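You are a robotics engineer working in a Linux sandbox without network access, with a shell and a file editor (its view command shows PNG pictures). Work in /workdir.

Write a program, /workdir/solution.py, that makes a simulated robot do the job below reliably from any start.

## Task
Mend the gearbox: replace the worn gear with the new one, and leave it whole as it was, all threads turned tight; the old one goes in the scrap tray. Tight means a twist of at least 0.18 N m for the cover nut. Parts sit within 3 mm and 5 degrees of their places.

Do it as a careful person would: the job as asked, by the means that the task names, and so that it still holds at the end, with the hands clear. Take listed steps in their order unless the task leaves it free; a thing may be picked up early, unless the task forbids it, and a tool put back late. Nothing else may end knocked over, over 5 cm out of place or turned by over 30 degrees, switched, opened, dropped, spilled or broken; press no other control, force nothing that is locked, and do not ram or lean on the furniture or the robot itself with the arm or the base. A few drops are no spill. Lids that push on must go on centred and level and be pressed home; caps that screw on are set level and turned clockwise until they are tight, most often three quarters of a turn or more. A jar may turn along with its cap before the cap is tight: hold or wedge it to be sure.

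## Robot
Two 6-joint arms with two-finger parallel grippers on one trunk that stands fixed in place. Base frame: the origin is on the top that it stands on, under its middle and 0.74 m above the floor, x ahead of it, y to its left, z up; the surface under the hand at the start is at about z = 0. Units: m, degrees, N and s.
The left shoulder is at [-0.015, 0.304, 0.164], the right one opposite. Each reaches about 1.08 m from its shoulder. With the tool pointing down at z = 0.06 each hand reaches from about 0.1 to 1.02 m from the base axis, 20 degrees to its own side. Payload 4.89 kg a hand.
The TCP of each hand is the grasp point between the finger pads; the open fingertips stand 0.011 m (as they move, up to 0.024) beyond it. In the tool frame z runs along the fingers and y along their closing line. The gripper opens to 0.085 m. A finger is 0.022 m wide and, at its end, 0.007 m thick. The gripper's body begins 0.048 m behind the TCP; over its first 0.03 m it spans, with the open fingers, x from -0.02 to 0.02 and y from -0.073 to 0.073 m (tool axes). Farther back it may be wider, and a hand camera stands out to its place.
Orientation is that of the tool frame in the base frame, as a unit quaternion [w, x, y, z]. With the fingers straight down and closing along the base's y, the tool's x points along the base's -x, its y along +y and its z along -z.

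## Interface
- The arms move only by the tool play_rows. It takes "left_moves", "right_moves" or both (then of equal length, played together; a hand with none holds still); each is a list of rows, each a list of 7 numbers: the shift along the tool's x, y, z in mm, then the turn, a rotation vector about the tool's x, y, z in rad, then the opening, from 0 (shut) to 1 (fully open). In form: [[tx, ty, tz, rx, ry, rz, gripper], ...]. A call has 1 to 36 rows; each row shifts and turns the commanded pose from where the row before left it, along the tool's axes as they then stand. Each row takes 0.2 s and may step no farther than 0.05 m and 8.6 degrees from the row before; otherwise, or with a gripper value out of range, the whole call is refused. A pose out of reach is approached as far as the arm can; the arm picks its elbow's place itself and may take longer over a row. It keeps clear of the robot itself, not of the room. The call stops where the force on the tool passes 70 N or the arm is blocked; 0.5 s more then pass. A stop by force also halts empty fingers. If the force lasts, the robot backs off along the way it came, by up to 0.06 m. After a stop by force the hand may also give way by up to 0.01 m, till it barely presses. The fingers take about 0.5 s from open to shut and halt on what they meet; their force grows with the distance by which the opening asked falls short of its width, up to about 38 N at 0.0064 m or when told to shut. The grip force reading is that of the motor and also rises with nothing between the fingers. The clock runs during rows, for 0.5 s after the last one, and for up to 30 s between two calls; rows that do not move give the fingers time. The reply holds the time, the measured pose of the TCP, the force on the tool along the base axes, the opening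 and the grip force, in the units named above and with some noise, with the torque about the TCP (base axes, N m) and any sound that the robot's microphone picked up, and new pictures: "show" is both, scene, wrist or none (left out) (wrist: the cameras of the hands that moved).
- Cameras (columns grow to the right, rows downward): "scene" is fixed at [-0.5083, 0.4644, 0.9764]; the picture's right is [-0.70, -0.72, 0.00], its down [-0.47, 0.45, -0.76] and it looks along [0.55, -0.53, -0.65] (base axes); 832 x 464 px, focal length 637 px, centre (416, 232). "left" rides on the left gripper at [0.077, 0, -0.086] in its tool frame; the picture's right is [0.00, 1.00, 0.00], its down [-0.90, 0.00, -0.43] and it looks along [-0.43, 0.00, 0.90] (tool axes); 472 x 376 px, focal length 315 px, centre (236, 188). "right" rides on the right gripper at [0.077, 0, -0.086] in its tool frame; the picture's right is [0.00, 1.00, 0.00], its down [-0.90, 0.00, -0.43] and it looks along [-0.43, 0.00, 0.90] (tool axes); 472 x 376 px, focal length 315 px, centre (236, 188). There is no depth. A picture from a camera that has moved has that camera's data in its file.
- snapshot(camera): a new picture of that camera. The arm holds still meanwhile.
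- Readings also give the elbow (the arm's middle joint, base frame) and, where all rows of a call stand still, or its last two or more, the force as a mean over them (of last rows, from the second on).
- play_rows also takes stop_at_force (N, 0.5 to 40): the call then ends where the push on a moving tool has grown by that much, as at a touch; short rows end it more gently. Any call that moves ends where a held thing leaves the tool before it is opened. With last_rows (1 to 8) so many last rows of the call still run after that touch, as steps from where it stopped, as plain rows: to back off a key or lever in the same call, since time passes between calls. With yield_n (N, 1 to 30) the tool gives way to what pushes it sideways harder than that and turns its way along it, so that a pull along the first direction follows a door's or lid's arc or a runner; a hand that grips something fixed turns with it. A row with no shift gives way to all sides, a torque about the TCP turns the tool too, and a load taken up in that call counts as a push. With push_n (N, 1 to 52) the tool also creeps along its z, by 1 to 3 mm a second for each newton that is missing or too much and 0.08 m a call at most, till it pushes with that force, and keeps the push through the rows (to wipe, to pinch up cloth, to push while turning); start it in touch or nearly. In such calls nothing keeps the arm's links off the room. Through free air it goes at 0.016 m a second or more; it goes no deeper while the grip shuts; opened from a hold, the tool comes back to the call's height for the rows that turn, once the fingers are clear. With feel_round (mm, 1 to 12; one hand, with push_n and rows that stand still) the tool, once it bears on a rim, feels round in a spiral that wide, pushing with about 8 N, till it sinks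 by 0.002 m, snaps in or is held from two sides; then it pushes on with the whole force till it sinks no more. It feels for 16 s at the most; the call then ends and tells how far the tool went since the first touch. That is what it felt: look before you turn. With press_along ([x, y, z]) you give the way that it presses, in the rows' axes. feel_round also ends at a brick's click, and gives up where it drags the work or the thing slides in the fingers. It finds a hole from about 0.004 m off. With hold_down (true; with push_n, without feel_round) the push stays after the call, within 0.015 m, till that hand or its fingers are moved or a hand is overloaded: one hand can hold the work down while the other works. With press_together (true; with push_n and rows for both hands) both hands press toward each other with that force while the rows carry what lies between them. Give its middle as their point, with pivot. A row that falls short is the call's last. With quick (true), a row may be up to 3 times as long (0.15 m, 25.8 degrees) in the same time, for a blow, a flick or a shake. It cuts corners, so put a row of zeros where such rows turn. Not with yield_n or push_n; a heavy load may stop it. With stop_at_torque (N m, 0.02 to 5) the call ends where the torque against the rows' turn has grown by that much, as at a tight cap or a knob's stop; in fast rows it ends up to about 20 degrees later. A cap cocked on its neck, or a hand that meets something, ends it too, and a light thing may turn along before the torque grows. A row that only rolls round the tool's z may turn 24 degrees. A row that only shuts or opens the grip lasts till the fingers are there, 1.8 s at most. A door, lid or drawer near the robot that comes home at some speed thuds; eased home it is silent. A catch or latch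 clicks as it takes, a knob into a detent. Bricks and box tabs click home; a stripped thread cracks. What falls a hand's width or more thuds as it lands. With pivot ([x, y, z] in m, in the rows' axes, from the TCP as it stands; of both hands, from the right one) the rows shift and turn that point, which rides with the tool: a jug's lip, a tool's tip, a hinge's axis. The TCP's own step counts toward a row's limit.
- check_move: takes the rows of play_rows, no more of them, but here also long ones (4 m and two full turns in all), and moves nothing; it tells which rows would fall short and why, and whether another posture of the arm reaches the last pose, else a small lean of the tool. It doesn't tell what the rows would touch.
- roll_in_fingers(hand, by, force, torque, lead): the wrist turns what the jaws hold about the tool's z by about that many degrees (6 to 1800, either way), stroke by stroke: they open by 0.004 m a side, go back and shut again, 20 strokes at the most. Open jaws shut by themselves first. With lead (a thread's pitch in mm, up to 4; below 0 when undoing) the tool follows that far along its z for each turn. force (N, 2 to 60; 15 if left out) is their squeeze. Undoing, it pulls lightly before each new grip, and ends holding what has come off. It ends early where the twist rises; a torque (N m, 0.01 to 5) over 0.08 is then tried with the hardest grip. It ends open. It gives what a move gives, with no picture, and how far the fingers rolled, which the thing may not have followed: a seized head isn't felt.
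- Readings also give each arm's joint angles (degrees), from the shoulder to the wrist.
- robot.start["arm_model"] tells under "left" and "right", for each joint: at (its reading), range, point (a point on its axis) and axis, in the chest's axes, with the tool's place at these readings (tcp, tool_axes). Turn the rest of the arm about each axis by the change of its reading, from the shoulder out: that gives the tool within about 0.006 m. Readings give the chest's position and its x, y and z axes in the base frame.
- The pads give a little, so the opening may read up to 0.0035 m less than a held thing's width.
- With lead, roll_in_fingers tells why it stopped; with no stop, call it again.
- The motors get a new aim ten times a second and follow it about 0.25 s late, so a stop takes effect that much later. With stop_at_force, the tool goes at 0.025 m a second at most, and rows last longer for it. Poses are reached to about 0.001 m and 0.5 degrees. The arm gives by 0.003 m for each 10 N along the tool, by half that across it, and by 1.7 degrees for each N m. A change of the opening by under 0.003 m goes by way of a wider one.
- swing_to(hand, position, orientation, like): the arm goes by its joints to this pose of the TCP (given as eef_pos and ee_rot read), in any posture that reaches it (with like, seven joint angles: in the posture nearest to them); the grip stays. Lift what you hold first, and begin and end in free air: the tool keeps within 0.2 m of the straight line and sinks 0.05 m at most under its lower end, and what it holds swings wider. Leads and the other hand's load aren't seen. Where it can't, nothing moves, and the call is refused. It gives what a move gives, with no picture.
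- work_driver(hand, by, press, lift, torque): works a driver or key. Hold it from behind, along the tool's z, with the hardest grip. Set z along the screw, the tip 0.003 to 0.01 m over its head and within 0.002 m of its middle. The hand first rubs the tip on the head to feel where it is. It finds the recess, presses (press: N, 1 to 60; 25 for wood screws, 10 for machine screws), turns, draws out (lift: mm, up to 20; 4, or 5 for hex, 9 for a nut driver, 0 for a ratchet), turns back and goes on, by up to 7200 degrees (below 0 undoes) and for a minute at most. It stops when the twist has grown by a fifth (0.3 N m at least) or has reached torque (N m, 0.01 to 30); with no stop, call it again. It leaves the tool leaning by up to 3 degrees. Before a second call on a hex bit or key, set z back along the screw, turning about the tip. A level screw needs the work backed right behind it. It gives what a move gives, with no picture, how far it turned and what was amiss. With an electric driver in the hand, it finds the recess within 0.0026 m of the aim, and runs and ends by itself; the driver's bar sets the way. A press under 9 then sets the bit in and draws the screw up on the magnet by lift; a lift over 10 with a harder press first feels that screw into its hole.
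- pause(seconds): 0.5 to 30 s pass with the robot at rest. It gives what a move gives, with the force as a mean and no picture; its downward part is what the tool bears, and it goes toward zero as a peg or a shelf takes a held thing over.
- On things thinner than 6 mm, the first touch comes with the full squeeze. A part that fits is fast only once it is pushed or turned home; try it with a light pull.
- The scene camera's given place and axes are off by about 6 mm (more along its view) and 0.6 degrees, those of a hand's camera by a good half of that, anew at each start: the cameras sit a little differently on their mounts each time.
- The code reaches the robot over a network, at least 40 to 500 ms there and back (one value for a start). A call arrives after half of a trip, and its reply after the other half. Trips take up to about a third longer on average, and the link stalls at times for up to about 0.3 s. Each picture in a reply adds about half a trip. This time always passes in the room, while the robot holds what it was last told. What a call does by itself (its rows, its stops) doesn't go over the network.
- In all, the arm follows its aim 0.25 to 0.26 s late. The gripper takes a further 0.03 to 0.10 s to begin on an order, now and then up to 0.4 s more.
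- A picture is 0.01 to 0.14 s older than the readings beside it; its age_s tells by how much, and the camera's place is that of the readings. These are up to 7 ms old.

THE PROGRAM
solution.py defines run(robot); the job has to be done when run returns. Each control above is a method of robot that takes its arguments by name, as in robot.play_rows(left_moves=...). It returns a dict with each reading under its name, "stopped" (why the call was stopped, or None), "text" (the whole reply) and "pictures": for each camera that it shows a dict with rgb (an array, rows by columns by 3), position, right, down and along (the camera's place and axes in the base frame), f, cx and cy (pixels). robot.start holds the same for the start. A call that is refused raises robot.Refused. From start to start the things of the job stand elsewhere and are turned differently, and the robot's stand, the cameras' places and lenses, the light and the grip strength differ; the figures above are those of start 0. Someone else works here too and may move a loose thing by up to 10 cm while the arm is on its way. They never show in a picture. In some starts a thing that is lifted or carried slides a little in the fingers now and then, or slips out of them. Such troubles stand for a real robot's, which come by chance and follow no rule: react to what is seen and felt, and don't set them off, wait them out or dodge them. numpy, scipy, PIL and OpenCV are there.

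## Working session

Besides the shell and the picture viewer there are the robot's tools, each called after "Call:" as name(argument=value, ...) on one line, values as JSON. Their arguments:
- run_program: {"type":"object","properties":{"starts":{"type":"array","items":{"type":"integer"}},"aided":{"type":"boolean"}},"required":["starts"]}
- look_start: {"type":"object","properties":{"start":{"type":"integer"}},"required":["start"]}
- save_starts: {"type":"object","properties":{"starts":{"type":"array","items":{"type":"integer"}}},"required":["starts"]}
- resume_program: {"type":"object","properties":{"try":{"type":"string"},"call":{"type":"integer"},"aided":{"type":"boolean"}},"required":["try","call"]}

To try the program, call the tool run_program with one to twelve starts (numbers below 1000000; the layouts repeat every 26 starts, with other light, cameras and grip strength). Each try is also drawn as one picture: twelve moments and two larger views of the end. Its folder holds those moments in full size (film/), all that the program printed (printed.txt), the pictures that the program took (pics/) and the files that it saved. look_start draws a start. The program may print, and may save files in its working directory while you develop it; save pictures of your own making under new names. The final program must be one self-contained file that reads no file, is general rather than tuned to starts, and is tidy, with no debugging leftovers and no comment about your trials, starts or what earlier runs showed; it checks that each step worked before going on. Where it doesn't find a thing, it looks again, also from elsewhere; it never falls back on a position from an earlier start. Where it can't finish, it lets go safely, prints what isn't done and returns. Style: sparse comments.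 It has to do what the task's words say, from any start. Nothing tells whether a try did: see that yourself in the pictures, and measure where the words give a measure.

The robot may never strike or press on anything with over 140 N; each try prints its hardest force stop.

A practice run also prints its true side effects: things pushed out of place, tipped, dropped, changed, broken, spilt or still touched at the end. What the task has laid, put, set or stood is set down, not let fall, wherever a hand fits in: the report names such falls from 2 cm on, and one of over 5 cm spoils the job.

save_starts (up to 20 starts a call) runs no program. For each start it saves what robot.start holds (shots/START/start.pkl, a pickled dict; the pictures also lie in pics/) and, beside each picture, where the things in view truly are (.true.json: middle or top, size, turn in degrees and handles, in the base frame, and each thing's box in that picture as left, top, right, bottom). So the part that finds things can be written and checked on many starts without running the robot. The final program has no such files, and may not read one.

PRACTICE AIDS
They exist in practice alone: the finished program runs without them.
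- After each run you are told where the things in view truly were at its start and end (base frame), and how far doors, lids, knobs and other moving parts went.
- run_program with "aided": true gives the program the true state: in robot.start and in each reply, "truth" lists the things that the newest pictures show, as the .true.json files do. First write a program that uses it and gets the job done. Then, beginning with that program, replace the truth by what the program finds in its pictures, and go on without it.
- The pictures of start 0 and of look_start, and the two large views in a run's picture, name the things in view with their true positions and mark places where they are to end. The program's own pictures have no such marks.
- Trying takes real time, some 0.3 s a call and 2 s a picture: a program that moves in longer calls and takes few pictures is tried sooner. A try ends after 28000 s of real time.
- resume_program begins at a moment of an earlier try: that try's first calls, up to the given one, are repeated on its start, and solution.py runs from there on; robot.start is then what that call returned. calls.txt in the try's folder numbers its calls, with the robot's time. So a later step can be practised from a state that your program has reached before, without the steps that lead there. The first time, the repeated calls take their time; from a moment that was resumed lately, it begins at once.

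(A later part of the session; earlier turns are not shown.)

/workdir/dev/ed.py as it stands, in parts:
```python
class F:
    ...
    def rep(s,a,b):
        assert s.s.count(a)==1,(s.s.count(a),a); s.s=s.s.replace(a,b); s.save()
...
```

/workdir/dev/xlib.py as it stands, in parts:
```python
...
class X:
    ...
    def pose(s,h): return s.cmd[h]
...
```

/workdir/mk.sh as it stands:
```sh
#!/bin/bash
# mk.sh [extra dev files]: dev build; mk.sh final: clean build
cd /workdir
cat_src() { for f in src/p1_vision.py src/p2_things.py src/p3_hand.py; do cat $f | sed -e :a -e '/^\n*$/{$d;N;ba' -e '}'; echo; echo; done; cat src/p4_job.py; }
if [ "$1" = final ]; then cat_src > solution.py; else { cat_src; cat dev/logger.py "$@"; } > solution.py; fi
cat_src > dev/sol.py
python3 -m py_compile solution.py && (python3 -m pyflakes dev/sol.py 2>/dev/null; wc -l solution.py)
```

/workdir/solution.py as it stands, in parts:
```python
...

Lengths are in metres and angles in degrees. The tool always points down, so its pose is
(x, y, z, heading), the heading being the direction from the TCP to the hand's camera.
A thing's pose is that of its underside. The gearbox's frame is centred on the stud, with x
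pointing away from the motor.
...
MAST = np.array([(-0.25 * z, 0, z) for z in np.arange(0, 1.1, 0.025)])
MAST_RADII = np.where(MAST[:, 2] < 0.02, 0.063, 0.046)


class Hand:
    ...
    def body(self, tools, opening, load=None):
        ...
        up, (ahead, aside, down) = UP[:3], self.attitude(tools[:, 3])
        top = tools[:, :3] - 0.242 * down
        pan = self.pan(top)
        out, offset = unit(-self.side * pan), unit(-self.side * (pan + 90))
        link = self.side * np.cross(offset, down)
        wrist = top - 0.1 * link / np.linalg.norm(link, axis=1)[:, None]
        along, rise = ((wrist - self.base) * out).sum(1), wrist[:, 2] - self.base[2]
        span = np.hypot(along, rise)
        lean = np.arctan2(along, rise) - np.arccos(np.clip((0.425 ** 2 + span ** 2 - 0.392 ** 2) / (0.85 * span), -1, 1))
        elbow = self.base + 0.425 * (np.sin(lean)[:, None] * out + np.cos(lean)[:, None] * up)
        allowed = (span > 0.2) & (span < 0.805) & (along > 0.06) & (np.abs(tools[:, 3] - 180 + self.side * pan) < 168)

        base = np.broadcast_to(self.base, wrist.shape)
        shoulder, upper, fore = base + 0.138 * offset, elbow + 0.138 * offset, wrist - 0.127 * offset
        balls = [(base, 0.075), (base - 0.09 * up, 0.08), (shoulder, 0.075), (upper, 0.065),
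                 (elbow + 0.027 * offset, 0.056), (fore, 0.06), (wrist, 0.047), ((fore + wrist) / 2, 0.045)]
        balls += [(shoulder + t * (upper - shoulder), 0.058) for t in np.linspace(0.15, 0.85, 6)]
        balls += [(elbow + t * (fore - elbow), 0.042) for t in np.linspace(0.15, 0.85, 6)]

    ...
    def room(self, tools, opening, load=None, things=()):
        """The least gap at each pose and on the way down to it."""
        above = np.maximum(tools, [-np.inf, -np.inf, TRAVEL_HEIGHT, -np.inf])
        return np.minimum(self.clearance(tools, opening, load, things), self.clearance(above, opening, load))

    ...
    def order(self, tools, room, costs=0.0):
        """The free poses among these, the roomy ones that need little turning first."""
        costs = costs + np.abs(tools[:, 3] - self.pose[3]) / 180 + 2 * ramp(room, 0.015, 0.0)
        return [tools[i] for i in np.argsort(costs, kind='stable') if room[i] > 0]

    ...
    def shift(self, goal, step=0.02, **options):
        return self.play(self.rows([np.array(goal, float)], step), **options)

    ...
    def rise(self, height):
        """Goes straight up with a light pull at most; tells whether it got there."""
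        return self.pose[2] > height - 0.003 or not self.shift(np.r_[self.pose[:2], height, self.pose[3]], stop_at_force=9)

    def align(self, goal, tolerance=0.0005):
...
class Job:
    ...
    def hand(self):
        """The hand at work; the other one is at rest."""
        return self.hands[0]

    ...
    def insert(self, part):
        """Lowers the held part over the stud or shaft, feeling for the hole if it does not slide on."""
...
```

```bash
cd /workdir && cat src/p4_job.py
```

```text
# ---------------------------------------------------------------- the job

SURVEY_HEIGHT = 0.38
VIEWPOINTS = [(0.16, -0.06), (0.26, 0.0), (0.14, -0.18)]
MAP_STEP = 0.005
MAP_X, MAP_Y = np.arange(-0.2, 0.5, MAP_STEP), np.arange(-0.45, 0.45, MAP_STEP)


class Job:
    def __init__(self, robot):
        self.nut, self.cover = Nut(), Cover()
        self.leaflet, self.box, self.scrap = Leaflet(), Box(self.cover), Tray('scrap tray', 'red')
        self.idler = Gear('idler', 'blue', 0.014, (0, 0, 0.028), STUD_TOP, 0.016)
        self.worn, self.new = (Gear(name, colour, 0.018, (-0.026, 0, 0.019), SHAFT_TOP, 0.012)
                               for name, colour in (('worn gear', 'brown'), ('new gear', 'white')))
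        self.new.seated = False
        self.parts = [self.nut, self.cover, self.idler, self.worn, self.new]
        self.hands = [Hand(robot, 'left'), Hand(robot, 'right')]
        for hand, other in (self.hands, self.hands[::-1]):
            hand.other, hand.leaflet = other, self.leaflet
        self.Refused = robot.Refused
        self.bare = None
        self.doubtful = None
        self.undone = 0.0

    @property
    def hand(self):
        """The hand at work; the other one is at rest."""
        return self.hands[0]

    def lying(self, *but):
        """The things that are known to be on the table."""
        things = [self.box, self.scrap] + [part for part in self.parts if not part.seated]
        return [thing for thing in things if thing.pose is not None and thing not in (*but, self.hand.load)]

    def use(self, hand):
        if hand is not self.hand:
            self.hand.retire()
            self.hands.reverse()

    # Looking

    def survey(self, viewpoint):
        """Looks all round from above, and notes the leaflet and where the table is bare."""
        hand, views, (x, y) = self.hand, [], viewpoint
        for tool in sorted(hand.unwound(poses([x, hand.side * y, SURVEY_HEIGHT], [0, 90, 180, 270])),
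                           key=lambda tool: tool[3], reverse=bool(hand.pose[3] > 180)):
            if hand.go([tool], SHUT, must=False, show='wrist') is not None:
                views.append(hand.view())
        if not views:
            raise Trouble('the table cannot be surveyed')
        if hand.camera.wood is None:
            hand.camera.learn_wood(views)
        self.spot_leaflet(views)
        wood, seen = top_view(views, 'wood', MAP_X, MAP_Y, 0)
        self.bare = np.where(seen > 0, wood > 0.4, False if self.bare is None else self.bare)
        return views

    def spot_leaflet(self, views):
        """Notes the leaflet's place, unless that would be where the arm or the gearbox is."""
        hand, before = self.hand, self.leaflet.pose
        if self.leaflet.spot(views, 0.25 if before is None else 0.2, near=before is not None):
            taken = hand.body(hand.pose[None], hand.width)[0][0]
            if self.box.pose is not None:
                taken = np.vstack([taken, self.box.pose[:3]])
            if self.leaflet.distance(taken).min() < 0.03:
                self.leaflet.pose = before

    def glance(self):
        """Looks where the leaflet stands now, unless it is far from the work."""
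        if self.leaflet.pose is not None and self.leaflet.distance(self.box.pose[:3]) < 0.21:
            hand, (x, y) = self.hand, VIEWPOINTS[0]
            tools = poses([x, hand.side * y, SURVEY_HEIGHT], self.leaflet.pose[3] + np.array([180, 160, 200]))
            if hand.go(hand.unwound(tools), SHUT, must=False, show='wrist') is not None:
                self.spot_leaflet([hand.view()])

    def masked(self, view, wanted):
        """The view without the things that could be taken for the wanted one."""
        view = copy.copy(view)
        for thing in (self.leaflet, *self.lying(wanted), *(part for part in self.parts if part.seated)):
            if thing.pose is not None and (thing is self.leaflet or thing.kind == wanted.kind):
                if not (thing is self.cover and thing.seated):
                    view.hide(thing.corners(thing.pose, 0.002))
        return view

    def look(self, tools, costs, avoid=None):
        """A view from the best of these poses, leaving out those near a heading; None if none is free."""
        hand = self.hand
        if avoid is not None:
            costs = costs + 6 * ramp(np.abs(wrap(tools[:, 3] - avoid)), 150, 0)
        tools = hand.ranked(tools, FULL_OPENING, costs=costs)
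        return None if hand.go(tools, FULL_OPENING, must=False, show='wrist') is None else hand.view()

    def inspect(self, thing):
        """Measures a thing from close by; gives the view that did it or None, and the views that did not."""
        own, other = (hand.ranked(thing.look_poses()[0], FULL_OPENING) for hand in self.hands)
        if other and not own:
            self.use(self.hand.other)
        failed = []
        for _ in range(4):
            before, view = thing.pose.copy(), self.look(*thing.look_poses(), failed[0].heading if failed else None)
            if view is None:
                break
            if not thing.measure(masked := self.masked(view, thing)):
                failed.append(masked)
                if len(failed) == 2:
                    break
            elif apart(before, thing.pose) < 0.012 and abs(wrap(thing.pose[3] - before[3])) < 10:
                return view, failed
        return None, failed

    def sightings(self, thing):
        """Leaves the thing where it was last seen, then puts it at the likeliest places of further surveys."""
        last = thing.pose.copy()
        yield
        for viewpoint in VIEWPOINTS:
            views = [self.masked(view, thing) for view in self.survey(viewpoint)]
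            for _ in range(3):
                if not thing.spot(views):
                    break
                for view in views:
                    view.hide(thing.corners(thing.pose))
                yield
            self.use(self.hand.other)
        thing.pose = last

    def locate(self, thing):
        """Measures a thing, searching for it if need be and laying a tipped part level; gives the view of it."""
        last = thing.pose.copy()
        for _ in self.sightings(thing):
            view, failed = self.inspect(thing)
            if view is None and failed and thing in self.parts and apart(thing.pose, last) < 0.15:
                if thing.spot(failed, 0.04, near=True):
                    self.rescue(thing)
                    view, _ = self.inspect(thing)
            if view is not None:
                for part in self.parts:
                    if part.seated:
                        part.pose = part.seat_pose(self.box)
                return view
        raise Trouble(f'the {thing.name} is not to be found')

    def calibrate(self):
        """Finds how the camera sits on its mount from views of the cover's outline.

        That takes views from both sides, unless the other hand has measured the gearbox.
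        """
        box, camera, views = self.box, self.hand.camera, []
        first = 1 if wrap(self.hand.pose[3] - box.pose[3]) > 0 else -1
        for side, rise in ((first, 0), (first, 0.08), (-first, 0.08), (-first, 0)):
            if view := self.look(*box.poses_across(side * rise / 2, COVER[3], 0.14 + rise, [side])):
                views.append(view)
        both = len(views) > 2
        if box.spot(views, 0.03, near=True) if both else len(views) == 2 and self.hand.other.camera.calibrated:
            pose, fit = fit_outline(views, box.outline, box.pose, (0, 1, 3) if both else (), calibrate=True)
            if fit > 0.7:
                box.pose, box.score, camera.calibrated = pose, 1.0, True
                return
        camera.error, box.score = np.zeros(6), 0.0

    # Handling

    def grasps(self, hand, part, pose, seated):
        """TCP poses that hold the part at this pose, and which of them are free for the hand."""
        tools = hand.unwound(poses(pose[:3] + [0, 0, part.hold], part.headings(pose, seated)))
        things = self.lying(part, self.scrap, *([self.box] if seated else []))
        return tools, hand.room(tools, part.opening, None, things)

    def destinations(self, hand, part, place):
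        if place is self.box:
            return self.grasps(hand, part, part.seat_pose(self.box), True)
        spots = placed(grid([0, -0.03, 0.03], [0, -0.03, 0.03], TRAY_FLOOR), self.scrap.pose)
        for spot in spots:
            tools, room = self.grasps(hand, part, np.r_[spot, 0], False)
            if room.max() > 0.004:
                break
        return tools, room

    def choose(self, hand, part, tools, room, at_seat):
        """The free poses, best first; in the gearbox the fingers keep clear of the next gear's shaft."""
        askew = np.abs(wrap(tools[:, 3] - self.box.pose[3], 180)) / 30
        return hand.order(tools, room, askew if at_seat and part.kind == 'gear' else 0.0)

    def options(self, hand, part, place):
        """The hand's grasps of the part, and how much room each leaves here and at the place."""
        tools, room = self.grasps(hand, part, part.pose, part.seated)
        if place is not None:
            there = self.destinations(hand, part, place)[1]
            room = np.minimum(room, there if part is self.cover else there.max())
        return tools, room

    def approach(self, part, place):
        """Brings the better placed hand over the measured part; tells whether it can also reach the place."""
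        self.glance()
        for tries in range(4):
            for goal in (place, None):
                own, other = (min(self.options(hand, part, goal)[1].max(), 0.012) for hand in self.hands)
                if max(own, other) > 0:
                    break
            if other > 0 and (own <= 0 or other > own + 0.004):
                self.use(self.hand.other)
            self.locate(self.box if part.seated else part)
            tools = self.choose(self.hand, part, *self.options(self.hand, part, goal), part.seated)
            if self.hand.go(tools, part.opening, must=False) is not None:
                return goal is place
            if tries == 1 and not part.seated:
                self.rescue(part)
        raise Trouble(f'the {part.name} is out of reach')

    def grasp(self, part):
        hand, self.doubtful = self.hand, part
        goal = np.r_[part.pose[:3] + [0, 0, part.hold], hand.pose[3]]
        if part.kind == 'gear':
            hand.lower(goal + 0.008 * UP)
            hand.align(goal + 0.008 * UP)
            hand.settle(goal[2] - 0.004, 3)
            hand.play([hand.row((0, 0, -0.0018))])
        else:
            hand.lower(goal + 0.003 * UP)
            hand.align(goal)
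        hand.grip(SHUT)
        if abs(hand.width - part.width + 0.001) > 0.004:
            raise Trouble(f'the fingers missed the {part.name}')
        self.doubtful = None

    def rim_grasps(self, hand, part, opening, lean):
        """Free TCP poses with the fingertips round the part's rim, those farthest from other things first."""
        headings, slide = map(np.ravel, np.meshgrid(part.headings(part.pose, False), [0, -0.005, 0.005]))
        upright, hand.lean = hand.lean, lean
        tilt = np.sin(np.radians(lean))
        tips = part.pose[:3] + (slide + 0.008 * tilt)[:, None] * unit(headings) + [0, 0, 0.011 * tilt]
        tools = hand.unwound(poses(tips - finger_reach(opening) * hand.attitude(headings)[2], headings))
        gaps = hand.clearance(tools, opening, None, self.lying(part))
        tools = hand.order(tools, hand.room(tools, opening) - 0.004, np.abs(slide) / 0.005 - np.minimum(gaps, 0.008) / 0.001)
        hand.lean = upright
        return tools

    def rescue(self, part):
        """Takes an awkwardly lying part by its rim, leaning the tool if need be, and sets it down in a better place."""
        rim = 2 * part.bounds[3]
        opening = rim + 0.02
        for lean, hand in product((0, 18, 35), self.hands):
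            if tools := self.rim_grasps(hand, part, opening, lean):
                self.use(hand)
                hand.tip(lean)
                if (goal := hand.go(tools, opening, must=False)) is not None:
                    break
                hand.tip(0)
        else:
            raise Trouble(f'the {part.name} is out of reach')
        hand.shift(goal, stop_at_force=4)
        hand.shift(hand.pose + (finger_reach(rim) - finger_reach(opening) + 0.0015) * UP)
        hand.grip(SHUT)
        if not 0.006 < hand.width < rim + 0.006:
            raise Trouble(f'the fingers missed the {part.name}')
        hand.take(part)
        if not hand.rise(TRAVEL_HEIGHT):
            raise Trouble(f'the {part.name} is caught')
        self.park(part)
        hand.tip(0)

    def lift(self, part):
        hand = self.hand
        hand.take(part)
        if not hand.rise(hand.pose[2] + (part.rest - part.seat[2] + 0.005 if part.seated else 0.01)):
            hand.release()
            raise Trouble(f'the {part.name} does not come off')
        part.seated = False

    def regrip(self, pose):
        hand = self.hand
        hand.grip(self.nut.opening)
        hand.roll(pose[3] - hand.pose[3])
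        hand.align(pose)
        hand.grip(SHUT)
        if abs(hand.width - self.nut.width) > 0.004:
            raise Trouble('the fingers missed the cover nut')

    def unscrew(self):
        hand = self.hand
        low, high = hand.stroke(self.nut.opening)
        start = self.nut.pose[:3] + [0, 0, self.nut.hold]
        while self.undone < 15 * 360:
            self.regrip(np.r_[start, low] + THREAD_PITCH * min(self.undone / 360, 7) * UP)
            hand.roll(high - low, lead=THREAD_PITCH)
            self.undone += high - low
            if not hand.tug():
                return
        raise Trouble('the cover nut does not come undone')

    def awkwardness(self, points):
        """The share of each point's surroundings that is off the table or out of both hands' reach."""
        xs, ys = MAP_X[::4], MAP_Y[::4]
        rooms = [hand.clearance(hand.unwound(poses(grid(xs, ys, 0.03), heading)), 0.04)
                 for hand in self.hands for heading in (0, 90, 180, 270)]
        table = grey_closing(self.bare[::4, ::4], 9)
        share = 1 - uniform_filter(1.0 * table * (np.max(rooms, 0) > 0.002).reshape(table.shape), 7)
        return map_coordinates(share, (points[:, :2] - [xs[0], ys[0]]).T / (4 * MAP_STEP), order=1, mode='nearest')

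    def parking(self, part):
        """TCP poses that set the held part on bare table near the gearbox."""
        hand = self.hand
        cells = grid(MAP_X, MAP_Y, 0)
        things = [thing for thing in (self.leaflet, *self.lying()) if thing.pose is not None]
        free = self.bare & (np.min([thing.distance(cells) for thing in things], 0) > 0.002).reshape(self.bare.shape)
        room = distance_transform_edt(np.pad(free, 1))[1:-1, 1:-1] * MAP_STEP
        tools = np.vstack([poses(cells[room.ravel() > 0.035][::3], heading) for heading in range(0, 360, 30)])
        rim = frame(part.bounds, 0, 0) if part is self.cover else circle(part.bounds[1])[0]
        points = tools[:, None, :3] + rim[:, :1] * unit(tools[:, 3:]) + rim[:, 1:2] * unit(tools[:, 3:] + 90)
        cell = np.moveaxis(points[..., :2] - [MAP_X[0], MAP_Y[0]], -1, 0) / MAP_STEP
        margin = map_coordinates(room, cell, order=1).min(1)
        costs = (np.hypot(*(tools[:, :2] - self.box.pose[:2]).T) / 0.1 + 2 * ramp(margin, 0.035, 0.01)
                 + 5 * self.awkwardness(tools))
        best = [i for i in np.argsort(costs) if margin[i] > 0.01][:2000]
        tools, costs = tools[best] + part.hold * UP, costs[best]
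        either = [hand.other.room(hand.other.unwound(tools + [0, 0, 0, turn]), part.opening) for turn in (0, 180)]
        return hand.ranked(tools, hand.open_for(part), part, self.lying(), costs + (np.max(either, 0) < 0.005))

    def set_down(self, part, tools):
        """Lowers the held part at the first of the poses that can be reached, and lets go once it stands."""
        hand = self.hand
        goal = hand.go(tools)
        if hand.shift(goal + 0.012 * UP, stop_at_force=6) or not hand.settle(goal[2] - 0.014):
            self.bare &= np.hypot(*np.meshgrid(MAP_X - hand.pose[0], MAP_Y - hand.pose[1], indexing='ij')) > 0.03
            raise Trouble(f'the {part.name} does not stand there')
        hand.release()

    def park(self, part):
        self.set_down(part, self.parking(part))

    def insert(self, part):
        """Lowers the held part over the stud or shaft, feeling for the hole if it does not slide on."""
        hand = self.hand
        tools, room = self.destinations(hand, part, self.box)
        if part is self.cover:
            room[np.abs(wrap(tools[:, 3] + hand.load_offset[3] - self.box.pose[3])) > 90] = -1
        if part is self.nut:
            room[tools[:, 3] < np.percentile(tools[room > 0, 3], 80)] = -1
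        hand.go(self.choose(hand, part, tools, room, True))
        above = hand.tool_for(part.seat_pose(self.box)) + (part.rest - part.seat[2] + 0.007) * UP
        hand.lower(above)
        hand.align(above)
        home, slack = (THREAD_START, 0.0025) if part is self.nut else (part.seat[2], 0.006)
        for feeling in (True, True, False):
            if not hand.settle(home + part.hold - 0.008, yield_n=1):
                break
            if hand.pose[2] < home + part.hold + slack:
                return
            if feeling:
                hand.play([hand.row()] * 2, push_n=6, feel_round=4)
        raise Trouble(f'the {part.name} does not go on')

    def start_thread(self):
        hand = self.hand
        low, high = hand.stroke(self.nut.opening)
        for _ in range(3):
            begin = hand.pose.copy()
            hand.roll(low - begin[3], push_n=5)
            self.undone -= begin[3] - low
            if hand.tug():
                return
            hand.settle(begin[2] - 0.003)
            self.regrip(np.r_[begin[:3], high])
        raise Trouble('the thread of the cover nut did not take')

    # Steps

    def fetch(self, part, place=None):
        """Takes the part in a hand that can reach the place, by way of the table if no hand reaches both."""
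        for _ in range(2):
            direct = self.approach(part, place)
            self.grasp(part)
            if part is self.nut and part.seated:
                self.unscrew()
            self.lift(part)
            if direct:
                return
            self.park(part)
        raise Trouble(f'no hand can bring the {part.name} to the {place.name}')

    def get_ready(self):
        for hand in self.hands:
            hand.shift(np.r_[hand.pose[:2], max(hand.pose[2], SURVEY_HEIGHT), hand.pose[3]], 0.04)
        self.hands.sort(key=lambda hand: hand.side * hand.pose[1])
        self.use(self.hand.other)

    def find_things(self):
        wanted = [self.box, self.scrap, self.new]
        for viewpoint in VIEWPOINTS:
            views = self.survey(viewpoint)
            for thing in wanted:
                thing.spot([self.masked(view, thing) for view in views], least=max(thing.score, 0.6))
            if all(thing.score > 0.7 for thing in wanted):
                break
        for thing in wanted:
            if thing.pose is None:
                self.use(self.hand.other)
                raise Trouble(f'the {thing.name} is not to be found')
        for part in self.parts[:4]:
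            part.pose = part.seat_pose(self.box)

    def check_cameras(self):
        for hand in self.hands * 2:
            if not hand.camera.calibrated:
                self.use(hand)
                self.find_things()
                self.calibrate()
        if not any(hand.camera.calibrated for hand in self.hands):
            raise Trouble('the cameras could not be checked')

    def take_off(self, part):
        if part.seated:
            self.fetch(part)
            self.park(part)

    def discard(self, part):
        if part.seated or self.scrap.distance(part.pose[:3]) > -0.01:
            self.fetch(part, self.scrap)
            self.set_down(part, self.hand.order(*self.destinations(self.hand, part, self.scrap)))
        self.locate(self.scrap)
        self.locate(part)
        if self.scrap.distance(part.pose[:3]) > -0.01:
            raise Trouble(f'the {part.name} is not in the scrap tray')

    def put_on(self, part):
        if not part.seated:
            self.locate(self.box)
            self.fetch(part, self.box)
            self.insert(part)
            if part is self.nut:
                self.start_thread()
            self.hand.release()
            part.seated = True
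        if not part.in_seat(self.locate(self.box), self.box):
            self.doubtful = part
            raise Trouble(f'the {part.name} is not in its seat')

    def tighten(self, nut):
        """Runs the nut down, then draws it up till three readings show it tight, pressing the gearbox to the table."""
        hand = self.hand
        self.approach(nut, None)
        start = nut.pose[:3] + [0, 0, nut.hold + 0.001]
        hand.lower(np.r_[start, hand.pose[3]] + 0.008 * UP)
        low, high = hand.stroke(nut.opening)
        twists = [0.0] * 3
        while twists[0] < TIGHT and self.undone > -1080:
            self.regrip(np.r_[start, high] + THREAD_PITCH * np.clip(self.undone / 360, 0, 7) * UP)
            if hand.roll(low + 60 - high, 23 if self.undone > 900 else 8, lead=THREAD_PITCH, stop_at_torque=0.12):
                level = hand.pose[2]
                for _ in range(14):
                    hand.roll(-4, push_n=14)
                    twists = sorted(twists + [hand.twist()])[-3:]
                    if twists[0] >= TIGHT or hand.pose[2] < level - 0.003:
                        break
                hand.ease()
            self.undone -= high - hand.pose[3]
        hand.grip(nut.opening)
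        if twists[0] < TIGHT or self.undone > 900:
            raise Trouble('the cover nut does not draw the cover down')
        view = self.locate(self.box)
        if not (nut.in_seat(view, self.box) and self.cover.in_seat(view, self.box)):
            raise Trouble('the gearbox is not whole')
        print(f'The cover nut is tight at {np.mean(twists):.2f} N m.')

    def clear_hand(self):
        """Gets the hand empty, up and upright, with what it held set down."""
        hand, part = self.hand, self.hand.load
        if part and (hand.lost() or not hand.rise(TRAVEL_HEIGHT)):
            hand.release()
            self.doubtful = part
        elif not part and hand.opening == SHUT and hand.pose[2] < TRAVEL_HEIGHT:
            hand.grip(min(hand.width + 0.014, FULL_OPENING))
        if not hand.rise(TRAVEL_HEIGHT):
            raise Trouble(f'the {hand.name} hand is caught')
        if hand.load:
            self.park(part)
        hand.tip(0)

    def recover(self):
        """Clears the hand and looks for the part that was lost or missed, which may also be in its seat."""
        missed = self.doubtful
        self.clear_hand()
        if part := self.doubtful:
            last = part.pose.copy()
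            view = self.look(*self.box.look_poses()) if apart(last, self.box.pose) < 0.12 else None
            if view is not None:
                self.box.measure(self.masked(view, self.box))
                part.seated = part.in_seat(view, self.box)
            self.locate(self.box if part.seated else part)
            self.doubtful = None
            if part is missed and not part.seated and apart(last, part.pose) < 0.004:
                self.rescue(part)

    def let_go(self):
        hand = self.hand
        with suppress(Trouble, self.Refused):
            self.clear_hand()
        with suppress(Trouble, self.Refused):
            if hand.load:
                hand.settle(hand.load.hold - 0.008)
                hand.release()
                hand.rise(TRAVEL_HEIGHT)

    def attempt(self, step, *args):
        for tries in range(6):
            try:
                if tries:
                    self.recover()
                return step(*args)
            except (Trouble, self.Refused) as trouble:
                print(f'Trouble: {trouble}.')
        raise Trouble('giving up')

    def run(self):
        steps = [('get the arms ready', self.get_ready), ('find the things', self.check_cameras)]
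        steps += [(f'take off the {part.name}', self.take_off, part) for part in (self.nut, self.cover, self.idler)]
        steps += [('put the worn gear in the scrap tray', self.discard, self.worn)]
        steps += [(f'put on the {part.name}', self.put_on, part) for part in (self.new, self.idler, self.cover, self.nut)]
        steps += [('tighten the cover nut', self.tighten, self.nut)]
        try:
            while steps:
                self.attempt(*steps[0][1:])
                steps.pop(0)
            print('The gearbox is mended.')
        except Trouble:
            self.let_go()
            print('Not done: ' + '; '.join(step[0] for step in steps) + '.')


def run(robot):
    Job(robot).run()
```

```bash
cd /workdir && ./mk.sh final && awk 'length>120 {print FILENAME": "FNR": "length}' solution.py; cat dev/logger.py; cat dev/m3.py; cat dev/mkres.py; cat dev/ed.py; cat dev/vt.py
```

```text
1332 solution.py
solution.py: 567: 121
solution.py: 720: 123
solution.py: 1035: 125
solution.py: 1319: 122


# ---- dev only
import pickle as _pk, time as _tm, traceback as _tb, builtins as _bi
np.set_printoptions(precision=1, suppress=True, linewidth=200)
LOG = dict(views=[], truth={}, states=[])
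_out = open('trace.txt', 'w', buffering=1)
def note(*a): _bi.print(*a, file=_out)
def print(*a): _bi.print(*a); note('!!', *a)
mm = lambda p: None if p is None else np.asarray(p) * [1000, 1000, 1000, 1][:len(p)]
class Proxy:
    def __init__(s, r): s.r = r; s.start = r.start; s.Refused = r.Refused; s.n = 0; s.clock = 0; s.see(r.start)
    def see(s, L):
        for t in L.get('truth') or []: LOG['truth'][t['name']] = t
    def check_move(s, **k):
        L = s.r.check_move(**k); s.n += 1
        if 'fall short' in L['text']: note('   #%d check' % s.n, L['text'][:200])
        return L
    def play_rows(s, **k):
        L = s.r.play_rows(**k); s.n += 1; s.see(L); s.clock = L['clock']
        h = 'left' if 'left_moves' in k else 'right'; q = L[h + '_ee_rot']; R = Rotation.from_quat(q[1:] + q[:1]).as_matrix()
        ex = ' | '.join(l for l in L['text'].split('\n') if l and not l.startswith(('clock', 'left_', 'right_', 'chest', 'left joints', 'right joints', 'head pan')) and 'truth' not in l[:10])
        note('   #%d %.0fs %s r%d' % (s.n, L['clock'], h[0], len(k[h + '_moves'])), ','.join('%s=%s' % (a[:7], b) for a, b in k.items() if 'moves' not in a), mm(L[h + '_eef_pos']), 'az%.1f' % np.degrees(np.arctan2(R[1, 0], R[0, 0])), 't%.1f' % np.degrees(np.arccos(min(1, -R[2, 2]))),
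             'F', L.get(h + '_mean force') or L[h + '_force'], 'T', L[h + '_ft_torque'][2], 'w%.1f' % (L[h + '_gripper_width'] * 1000), ex[:150])
        if 'leant' in ex or 'blocked' in ex: print('LEAN', s.n, ex[:120])
        return L
def _wrap(cls, name, after=None):
    f = getattr(cls, name)
    def g(self, *a, **k):
        if after is None: note(name, *[getattr(x, 'name', '') for x in a])
        r = f(self, *a, **k)
        if after: after(self, r, *a)
        return r
    setattr(cls, name, g)
TN = {'gearbox': 'gearbox housing', 'cover': 'gearbox cover', 'leaflet': 'gearbox leaflet', 'idler': 'idler gear'}
def tpose(t):
    T = LOG['truth'].get(TN.get(t.name, t.name)) or next((v for k, v in LOG['truth'].items() if t.name in k), None)
    if T is None: return None
    c = np.r_[T.get('centre') or T.get('top'), T.get('yaw', 0)]
    if t.name == 'gearbox': c[:3] += .018 * unit(c[3])
    if t.name == 'leaflet': c[3] += 90; c[:3] -= .2965 * unit(c[3])
    return c
def _seen(kind):
    def f(t, r, *a):
        T = tpose(t); note('  >', kind, t.name, r, mm(t.pose), *(['err', mm(t.pose - T)[[0, 1]], '%.1f' % wrap(t.pose[3] - T[3])] if T is not None and t.pose is not None else []))
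    return f
for _n in ('use', 'survey', 'calibrate', 'locate', 'approach', 'grasp', 'lift', 'unscrew', 'park', 'set_down', 'insert', 'start_thread', 'recover', 'rescue'):
    if hasattr(Job, _n): _wrap(Job, _n)
for _c in (Nut, Cover, Gear): _wrap(_c, 'in_seat', lambda t, r, *a: note('  > in_seat', t.name, r))
_wrap(Thing, 'spot', _seen('spot'))
for _c in (Thing, Gear, Tray): _wrap(_c, 'measure', _seen('measure'))
def _v(h, v):
    P = h.reply['pictures'][h.name]
    LOG['views'].append(dict(n=h.robot.n, hand=h.name, pic={**P, 'rgb': None}, png=cv2.imencode('.png', P['rgb'])[1], tool=h.pose, w=h.width, load=h.load and h.load.name, err=h.camera.error.copy(), wood=h.camera.wood, truth=h.reply.get('truth')))
_wrap(Hand, 'view', _v)
def _held(h, v):
    T = h.load and next((t for t in h.reply.get('truth') or [] if t['name'] == TN.get(h.load.name, h.load.name)), None)
    if T: note('  > held', h.load.name, mm(spin(h.pose[3]).T @ (np.array(T['centre']) - h.pose[:3]) + [0, 0, h.load.hold - h.load.height / 2]), 'tilt', T['tilt'], 'model', mm(h.load_offset[:2]))
_wrap(Hand, 'view', _held)
_m, _fo, _ft = match, fit_outline, fit_teeth
def match(*a):
    r = _m(*a); note('    match %.2f' % r[0]); return r
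def fit_outline(views, *a, **k):
    r = _fo(views, *a, **k); note('    outline %.2f' % r[1], *(['CAL', np.degrees(views[0].camera.error[:3]).round(2).tolist(), views[0].camera.error[3:] * 1000] if k else [])); return r
def fit_teeth(*a):
    r = _ft(*a); note('    teeth %.2f' % r[1], mm(r[0])); return r
_att = Job.attempt
def _attempt(self, step, *a):
    rb = self.hand.robot
    for h in self.hands: h.robot = None; h.reply = {k: v for k, v in h.reply.items() if k != 'pictures'}
    LOG['states'].append((rb.n, step.__name__, [x.name for x in a], _dump(self)))
    for h in self.hands: h.robot = rb
    note('== STEP', step.__name__, *[x.name for x in a], 'after call', rb.n, 'clock', rb.clock)
    return _att(self, step, *a)
Job.attempt = _attempt
def _dump(j):
    return dict(order=[h.name for h in j.hands], bare=None if j.bare is None else j.bare.copy(), undone=j.undone,
                cams={h.name: copy.deepcopy(vars(h.camera)) for h in j.hands}, opening={h.name: (h.opening, h.span, h.resting) for h in j.hands},
                things={t.name: (None if t.pose is None else t.pose.copy(), getattr(t, 'seated', None)) for t in (j.leaflet, j.box, j.scrap, *j.parts)})
def main(job): job.run()
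def run(robot):
    rb = Proxy(robot); t0 = _tm.process_time()
    try: main(Job(rb))
    except Exception: print(_tb.format_exc()[-900:])
    print('clock', rb.clock, 'calls', rb.n, 'cpu %.0f' % (_tm.process_time() - t0))
    LOG['start'] = {k: v for k, v in robot.start.items() if k != 'pictures'}
    _pk.dump(LOG, open('log.pkl', 'wb'))
# forced drops near the gearbox
_rng = np.random.default_rng()
JOB = []; DROPPED = set(); CUR = [None]
_att2 = Job.attempt
def _att3(self, step, *a):
    JOB[:] = [self]; CUR[0] = (step.__name__, *[x.name for x in a]); return _att2(self, step, *a)
Job.attempt = _att3
_go = Hand.go; _play = Hand.play; ARM = [None]
P_DROP = 0.6
def go(self, goals, *a, **k):
    if self.load and CUR[0] not in DROPPED:
        DROPPED.add(CUR[0])
        if _rng.random() < P_DROP: ARM[0] = _rng.uniform(0.004, 0.07)
    try: return _go(self, goals, *a, **k)
    finally: ARM[0] = None
def play(self, rows, **k):
    if ARM[0] is None or len(rows) < 3: return _play(self, rows, **k)
    job, dist, part = JOB[0], ARM[0], self.load; ARM[0] = None
    seat = part.seat_pose(job.box); p, R = self.pose[:3].copy(), self.axes.copy(); out = apart(p, seat) < 0.02
    for i, r in enumerate(rows):
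        q = p + R @ np.array(r[:3]) / 1000
        if (apart(q, seat) > dist) == out:
            f = np.clip((dist - apart(p, seat)) / (apart(q, seat) - apart(p, seat) + 1e-9), 0, 1); break
        p, R = q, R @ Rotation.from_rotvec(r[3:6]).as_matrix()
    else: return _play(self, rows, **k)
    _play(self, rows[:i] + [[x * f for x in r[:6]] + [0.0]])
    self.load = None; self.opening = part.width + 0.012
    _play(self, [[x * 0.15 for x in r[:6]] + [self.opening / FULL_OPENING]] * 3)
    self.opening = SHUT; _play(self, [self.row()] * 2); here = self.pose.copy()
    _play(self, self.rows([here + 0.1 * UP]) + [self.row()], show='both')
    T = LOG['truth'].get(TN.get(part.name, part.name)); B = tpose(job.box)
    rel = spin(B[3]).T @ (np.array(T['centre']) - B[:3] * [1, 1, 0])
    print('DROP', *CUR[0], 'at %.0f' % (dist * 1000), 'box frame', mm(rel), 'tilt', T['tilt'])
    if T['tilt'] > 4 or T['centre'][2] > 0.015:
        LOG.setdefault('odd', []).append((len(LOG['views']), part.name, T, job.box.pose.copy(), [p.name for p in job.parts if p.seated]))
        c = np.r_[T['centre'][:2], 0]
        for h in job.box.pose[3] + np.array([90, 270, 0, 180]):
            tools = poses(c - 0.02 * unit(h + np.array([0, 20, -20])) + [0, 0, 0.16], h + np.array([0, 20, -20]))
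            if _go(self, self.ranked(tools, FULL_OPENING), FULL_OPENING, must=False, show='wrist') is not None: self.view()
        LOG['odd'][-1] += (len(LOG['views']),)
        _go(self, [here + 0.03 * UP], SHUT)
    _play(self, self.rows([here]))
    self.load = part
    raise Trouble(f'the {part.name} slipped out of the fingers')
Hand.go, Hand.play = go, play
_sight = Job.sightings; NS = {}
def sightings(self, thing):
    for k, _ in enumerate(_sight(self, thing)):
        if k == 1:
            NS[CUR[0]] = NS.get(CUR[0], 0) + 1
            if NS[CUR[0]] > 3: raise RuntimeError('fourth search')
        yield
Job.sightings = sightings
"""mkres.py RUN CALL: writes dev/mr.py, which resumes with the job state of the step that this call is in."""
import sys,pickle,base64,zlib
run,call=sys.argv[1],int(sys.argv[2])
d=pickle.load(open(f'/workdir/runs/{run}/log.pkl','rb'))
k=max(i for i,s in enumerate(d['states']) if s[0]<=call)
blob=base64.b64encode(zlib.compress(pickle.dumps((k,d['states'][k][3],{x:d['start'][x] for x in ('arm_model','chest position')})))).decode()
open('/workdir/dev/mr.py','w').write(f'''
import base64 as _b, zlib as _z
_K, _ST, _S0 = _pk.loads(_z.decompress(_b.b64decode("{blob}")))
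_init = Job.__init__
def __init(self, rb):
    rb.start = {{**_S0, **rb.start}}; rb.n = {call}; _init(self, rb)
Job.__init__ = __init
def main(j):
    st = _ST
    j.hands.sort(key=lambda h: h.pose[2]); j.bare = st['bare']; j.undone = st['undone']
    for h in j.hands:
        vars(h.camera).update(st['cams'][h.name]); h.span = st['opening'][h.name][1]; h.resting = h.pose[2] > .6
    for t in (j.leaflet, j.box, j.scrap, *j.parts):
        t.pose, se = st['things'][t.name]
        if se is not None: t.seated = se
    if 'prepare' in globals(): prepare(j)
    att, n = Job.attempt, [0]
    def attempt(self, step, *a):
        n[0] += 1
        if n[0] > _K + globals().get('STEPS', 99): raise SystemError('enough')
        if n[0] > _K: return att(self, step, *a)
    Job.attempt = attempt
    j.run()
''')
print(k,d['states'][k][:3])
class F:
    def __init__(s,n): s.p='/workdir/src/'+{1:'p1_vision',2:'p2_things',3:'p3_hand',4:'p4_job'}[n]+'.py'; s.s=open(s.p).read()
    def rep(s,a,b):
        assert s.s.count(a)==1,(s.s.count(a),a); s.s=s.s.replace(a,b); s.save()
    def between(s,a,b,new):
        i=s.s.index(a); j=s.s.index(b,i+1); s.s=s.s[:i]+new+s.s[j:]; s.save()
    def save(s): open(s.p,'w').write(s.s)
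import sys,pickle,time,numpy as np,cv2,types
exec(open('/workdir/dev/sol.py').read())
np.set_printoptions(precision=1,suppress=True,linewidth=220)
mm=lambda p:None if p is None else np.asarray(p)*[1000,1000,1000,1][:len(p)]
def load9(s):
    d=pickle.load(open(f'/workdir/runs/009_start{s}/log.pkl','rb')); C={'left':Camera(),'right':Camera()}; V=[]
    for e in d['log']:
        if e['hand']=='scene': continue
        v=View(C[e['hand']],e['pic'],np.r_[e['pos'],0],e['w']); v.tag=e['tag']; v.e=e; V.append(v)
    for c in C.values():
        vs=[v for v in V if v.camera is c]
        if vs: c.learn_wood(vs[:3])
    return d['truth'],V
def load(run):
    d=pickle.load(open(f'/workdir/runs/{run}/log.pkl','rb')); V=[]
    for e in d['views']:
        c=Camera(); c.error=e['err']; c.wood=e['wood']
        if c.wood is None: c.wood=next((x['wood'] for x in d['views'] if x['hand']==e['hand'] and x['wood'] is not None),None)
        v=View(c,{**e['pic'],'rgb':cv2.imdecode(e['png'],1)},e['tool'],e['w']); v.e=e; v.n=e['n']; V.append(v)
    for h in ('left','right'):
        vs=[v for v in V if v.e['hand']==h]
        if vs and vs[0].camera.wood is None:
            vs[0].camera.learn_wood(vs[:4])
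            for v in vs: v.camera.wood=vs[0].camera.wood
    return d,V
def img(v,sc=1): return cv2.resize(np.clip(v.rgb[:,:,::-1]*min(3,230/np.percentile(v.rgb,98)),0,255).astype('u1'),None,fx=sc,fy=sc,interpolation=cv2.INTER_CUBIC)
def draw(v,pts,col=(0,255,0),im=None,sc=2):
    if im is None: im=img(v,sc)
    for p in pts: cv2.circle(im,tuple(np.round(((np.clip(p,-1e3,1e3)+.5)*sc-.5)*16).astype(int)),12,col,-1,cv2.LINE_AA,4)
    return im
def tile(ims,cols,out='a.png'):
    ims=list(ims)
    while len(ims)%cols: ims.append(ims[0]*0)
    cv2.imwrite('/workdir/dev/'+out,np.vstack([np.hstack(ims[i:i+cols]) for i in range(0,len(ims),cols)]))
def job(s): return Job(types.SimpleNamespace(Refused=KeyError,start=pickle.load(open(f'/workdir/shots/{s%26}/start.pkl','rb'))))
def tpose(t,truth):
    TN={'gearbox':'gearbox housing','cover':'gearbox cover','leaflet':'gearbox leaflet'}
    T=truth.get(TN.get(t.name,t.name))
    if T is None: return None
    c=np.r_[T.get('centre') or T.get('top'),T.get('yaw',0)]; c[2]=0
    if t.name=='gearbox': c[:3]+=.018*unit(c[3])
    if t.name=='leaflet': c[3]+=90; c[:3]-=.2965*unit(c[3])
    return c
def ortho(V,xs,ys,z=0):
    P=np.stack([*np.meshgrid(xs,ys,indexing='ij'),np.full((len(xs),len(ys)),z)],-1); tot=0;n=0
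    for v in V:
        px=v.pixels(P); s=v.sees(px); tot=tot+s[...,None]*np.stack([v.sample(v.rgb[:,:,c],px) for c in(2,1,0)],-1); n=n+s
    im=tot/np.maximum(n,1)[...,None]; return np.clip(im*min(3,220/np.percentile(im,98)),0,255).astype('u1')
def restore(d,k,j=None,s=0):
    j=Job(types.SimpleNamespace(Refused=KeyError,start=d['start'])); st=d['states'][k][3]
    j.hands.sort(key=lambda h:st['order'].index(h.name)); j.bare=st['bare']; j.undone=st['undone']
    for h in j.hands: vars(h.camera).update(st['cams'][h.name])
    for t in (j.leaflet,j.box,j.scrap,*j.parts):
        t.pose,se=st['things'][t.name]
        if se is not None: t.seated=se
    return j
```

```bash
cd /workdir && python3 - <<'E'
import sys; sys.path.insert(0,'dev')
from ed import F
f=F(3)
f.rep("""        lean = np.arctan2(along, rise) - np.arccos(np.clip((0.425 ** 2 + span ** 2 - 0.392 ** 2) / (0.85 * span), -1, 1))
        elbow = self.base + 0.425 * (np.sin(lean)[:, None] * out + np.cos(lean)[:, None] * up)
""","""        bend = np.arccos(np.clip((UPPER_ARM ** 2 + span ** 2 - FOREARM ** 2) / (2 * UPPER_ARM * span), -1, 1))
        pitch = (np.arctan2(along, rise) - bend)[:, None]
        elbow = self.base + UPPER_ARM * (np.sin(pitch) * out + np.cos(pitch) * up)
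""")
f.rep("""MAST_RADII = np.where(MAST[:, 2] < 0.02, 0.063, 0.046)
""","""MAST_RADII = np.where(MAST[:, 2] < 0.02, 0.063, 0.046)
UPPER_ARM, FOREARM = 0.425, 0.392
""")
f.rep("""        return self.pose[2] > height - 0.003 or not self.shift(np.r_[self.pose[:2], height, self.pose[3]], stop_at_force=9)
""","""        goal = np.r_[self.pose[:2], height, self.pose[3]]
        return self.pose[2] > height - 0.003 or not self.shift(goal, stop_at_force=9)
""")
f=F(4)
f.rep("""        tools = hand.order(tools, hand.room(tools, opening) - 0.004, np.abs(slide) / 0.005 - np.minimum(gaps, 0.008) / 0.001)
""","""        costs = np.abs(slide) / 0.005 - np.minimum(gaps, 0.008) / 0.001
        tools = hand.order(tools, hand.room(tools, opening) - 0.004, costs)
""")
f.rep("""        steps += [(f'put on the {part.name}', self.put_on, part) for part in (self.new, self.idler, self.cover, self.nut)]
""","""        steps += [(f'put on the {part.name}', self.put_on, part)
                  for part in (self.new, self.idler, self.cover, self.nut)]
""")
f=F(1)
f.rep("""Lengths are in metres and angles in degrees. The tool always points down, so its pose is
(x, y, z, heading), the heading being the direction from the TCP to the hand's camera.
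""","""Lengths are in metres and angles in degrees. The tool points down, but for a hand's lean, so its
pose is (x, y, z, heading), the heading being the direction from the TCP to the hand's camera.
""")
E
./mk.sh final && awk 'length>120 {print FILENAME": "FNR": "length}' solution.py; cp solution.py dev/final_025.py
```

```text
1337 solution.py
```

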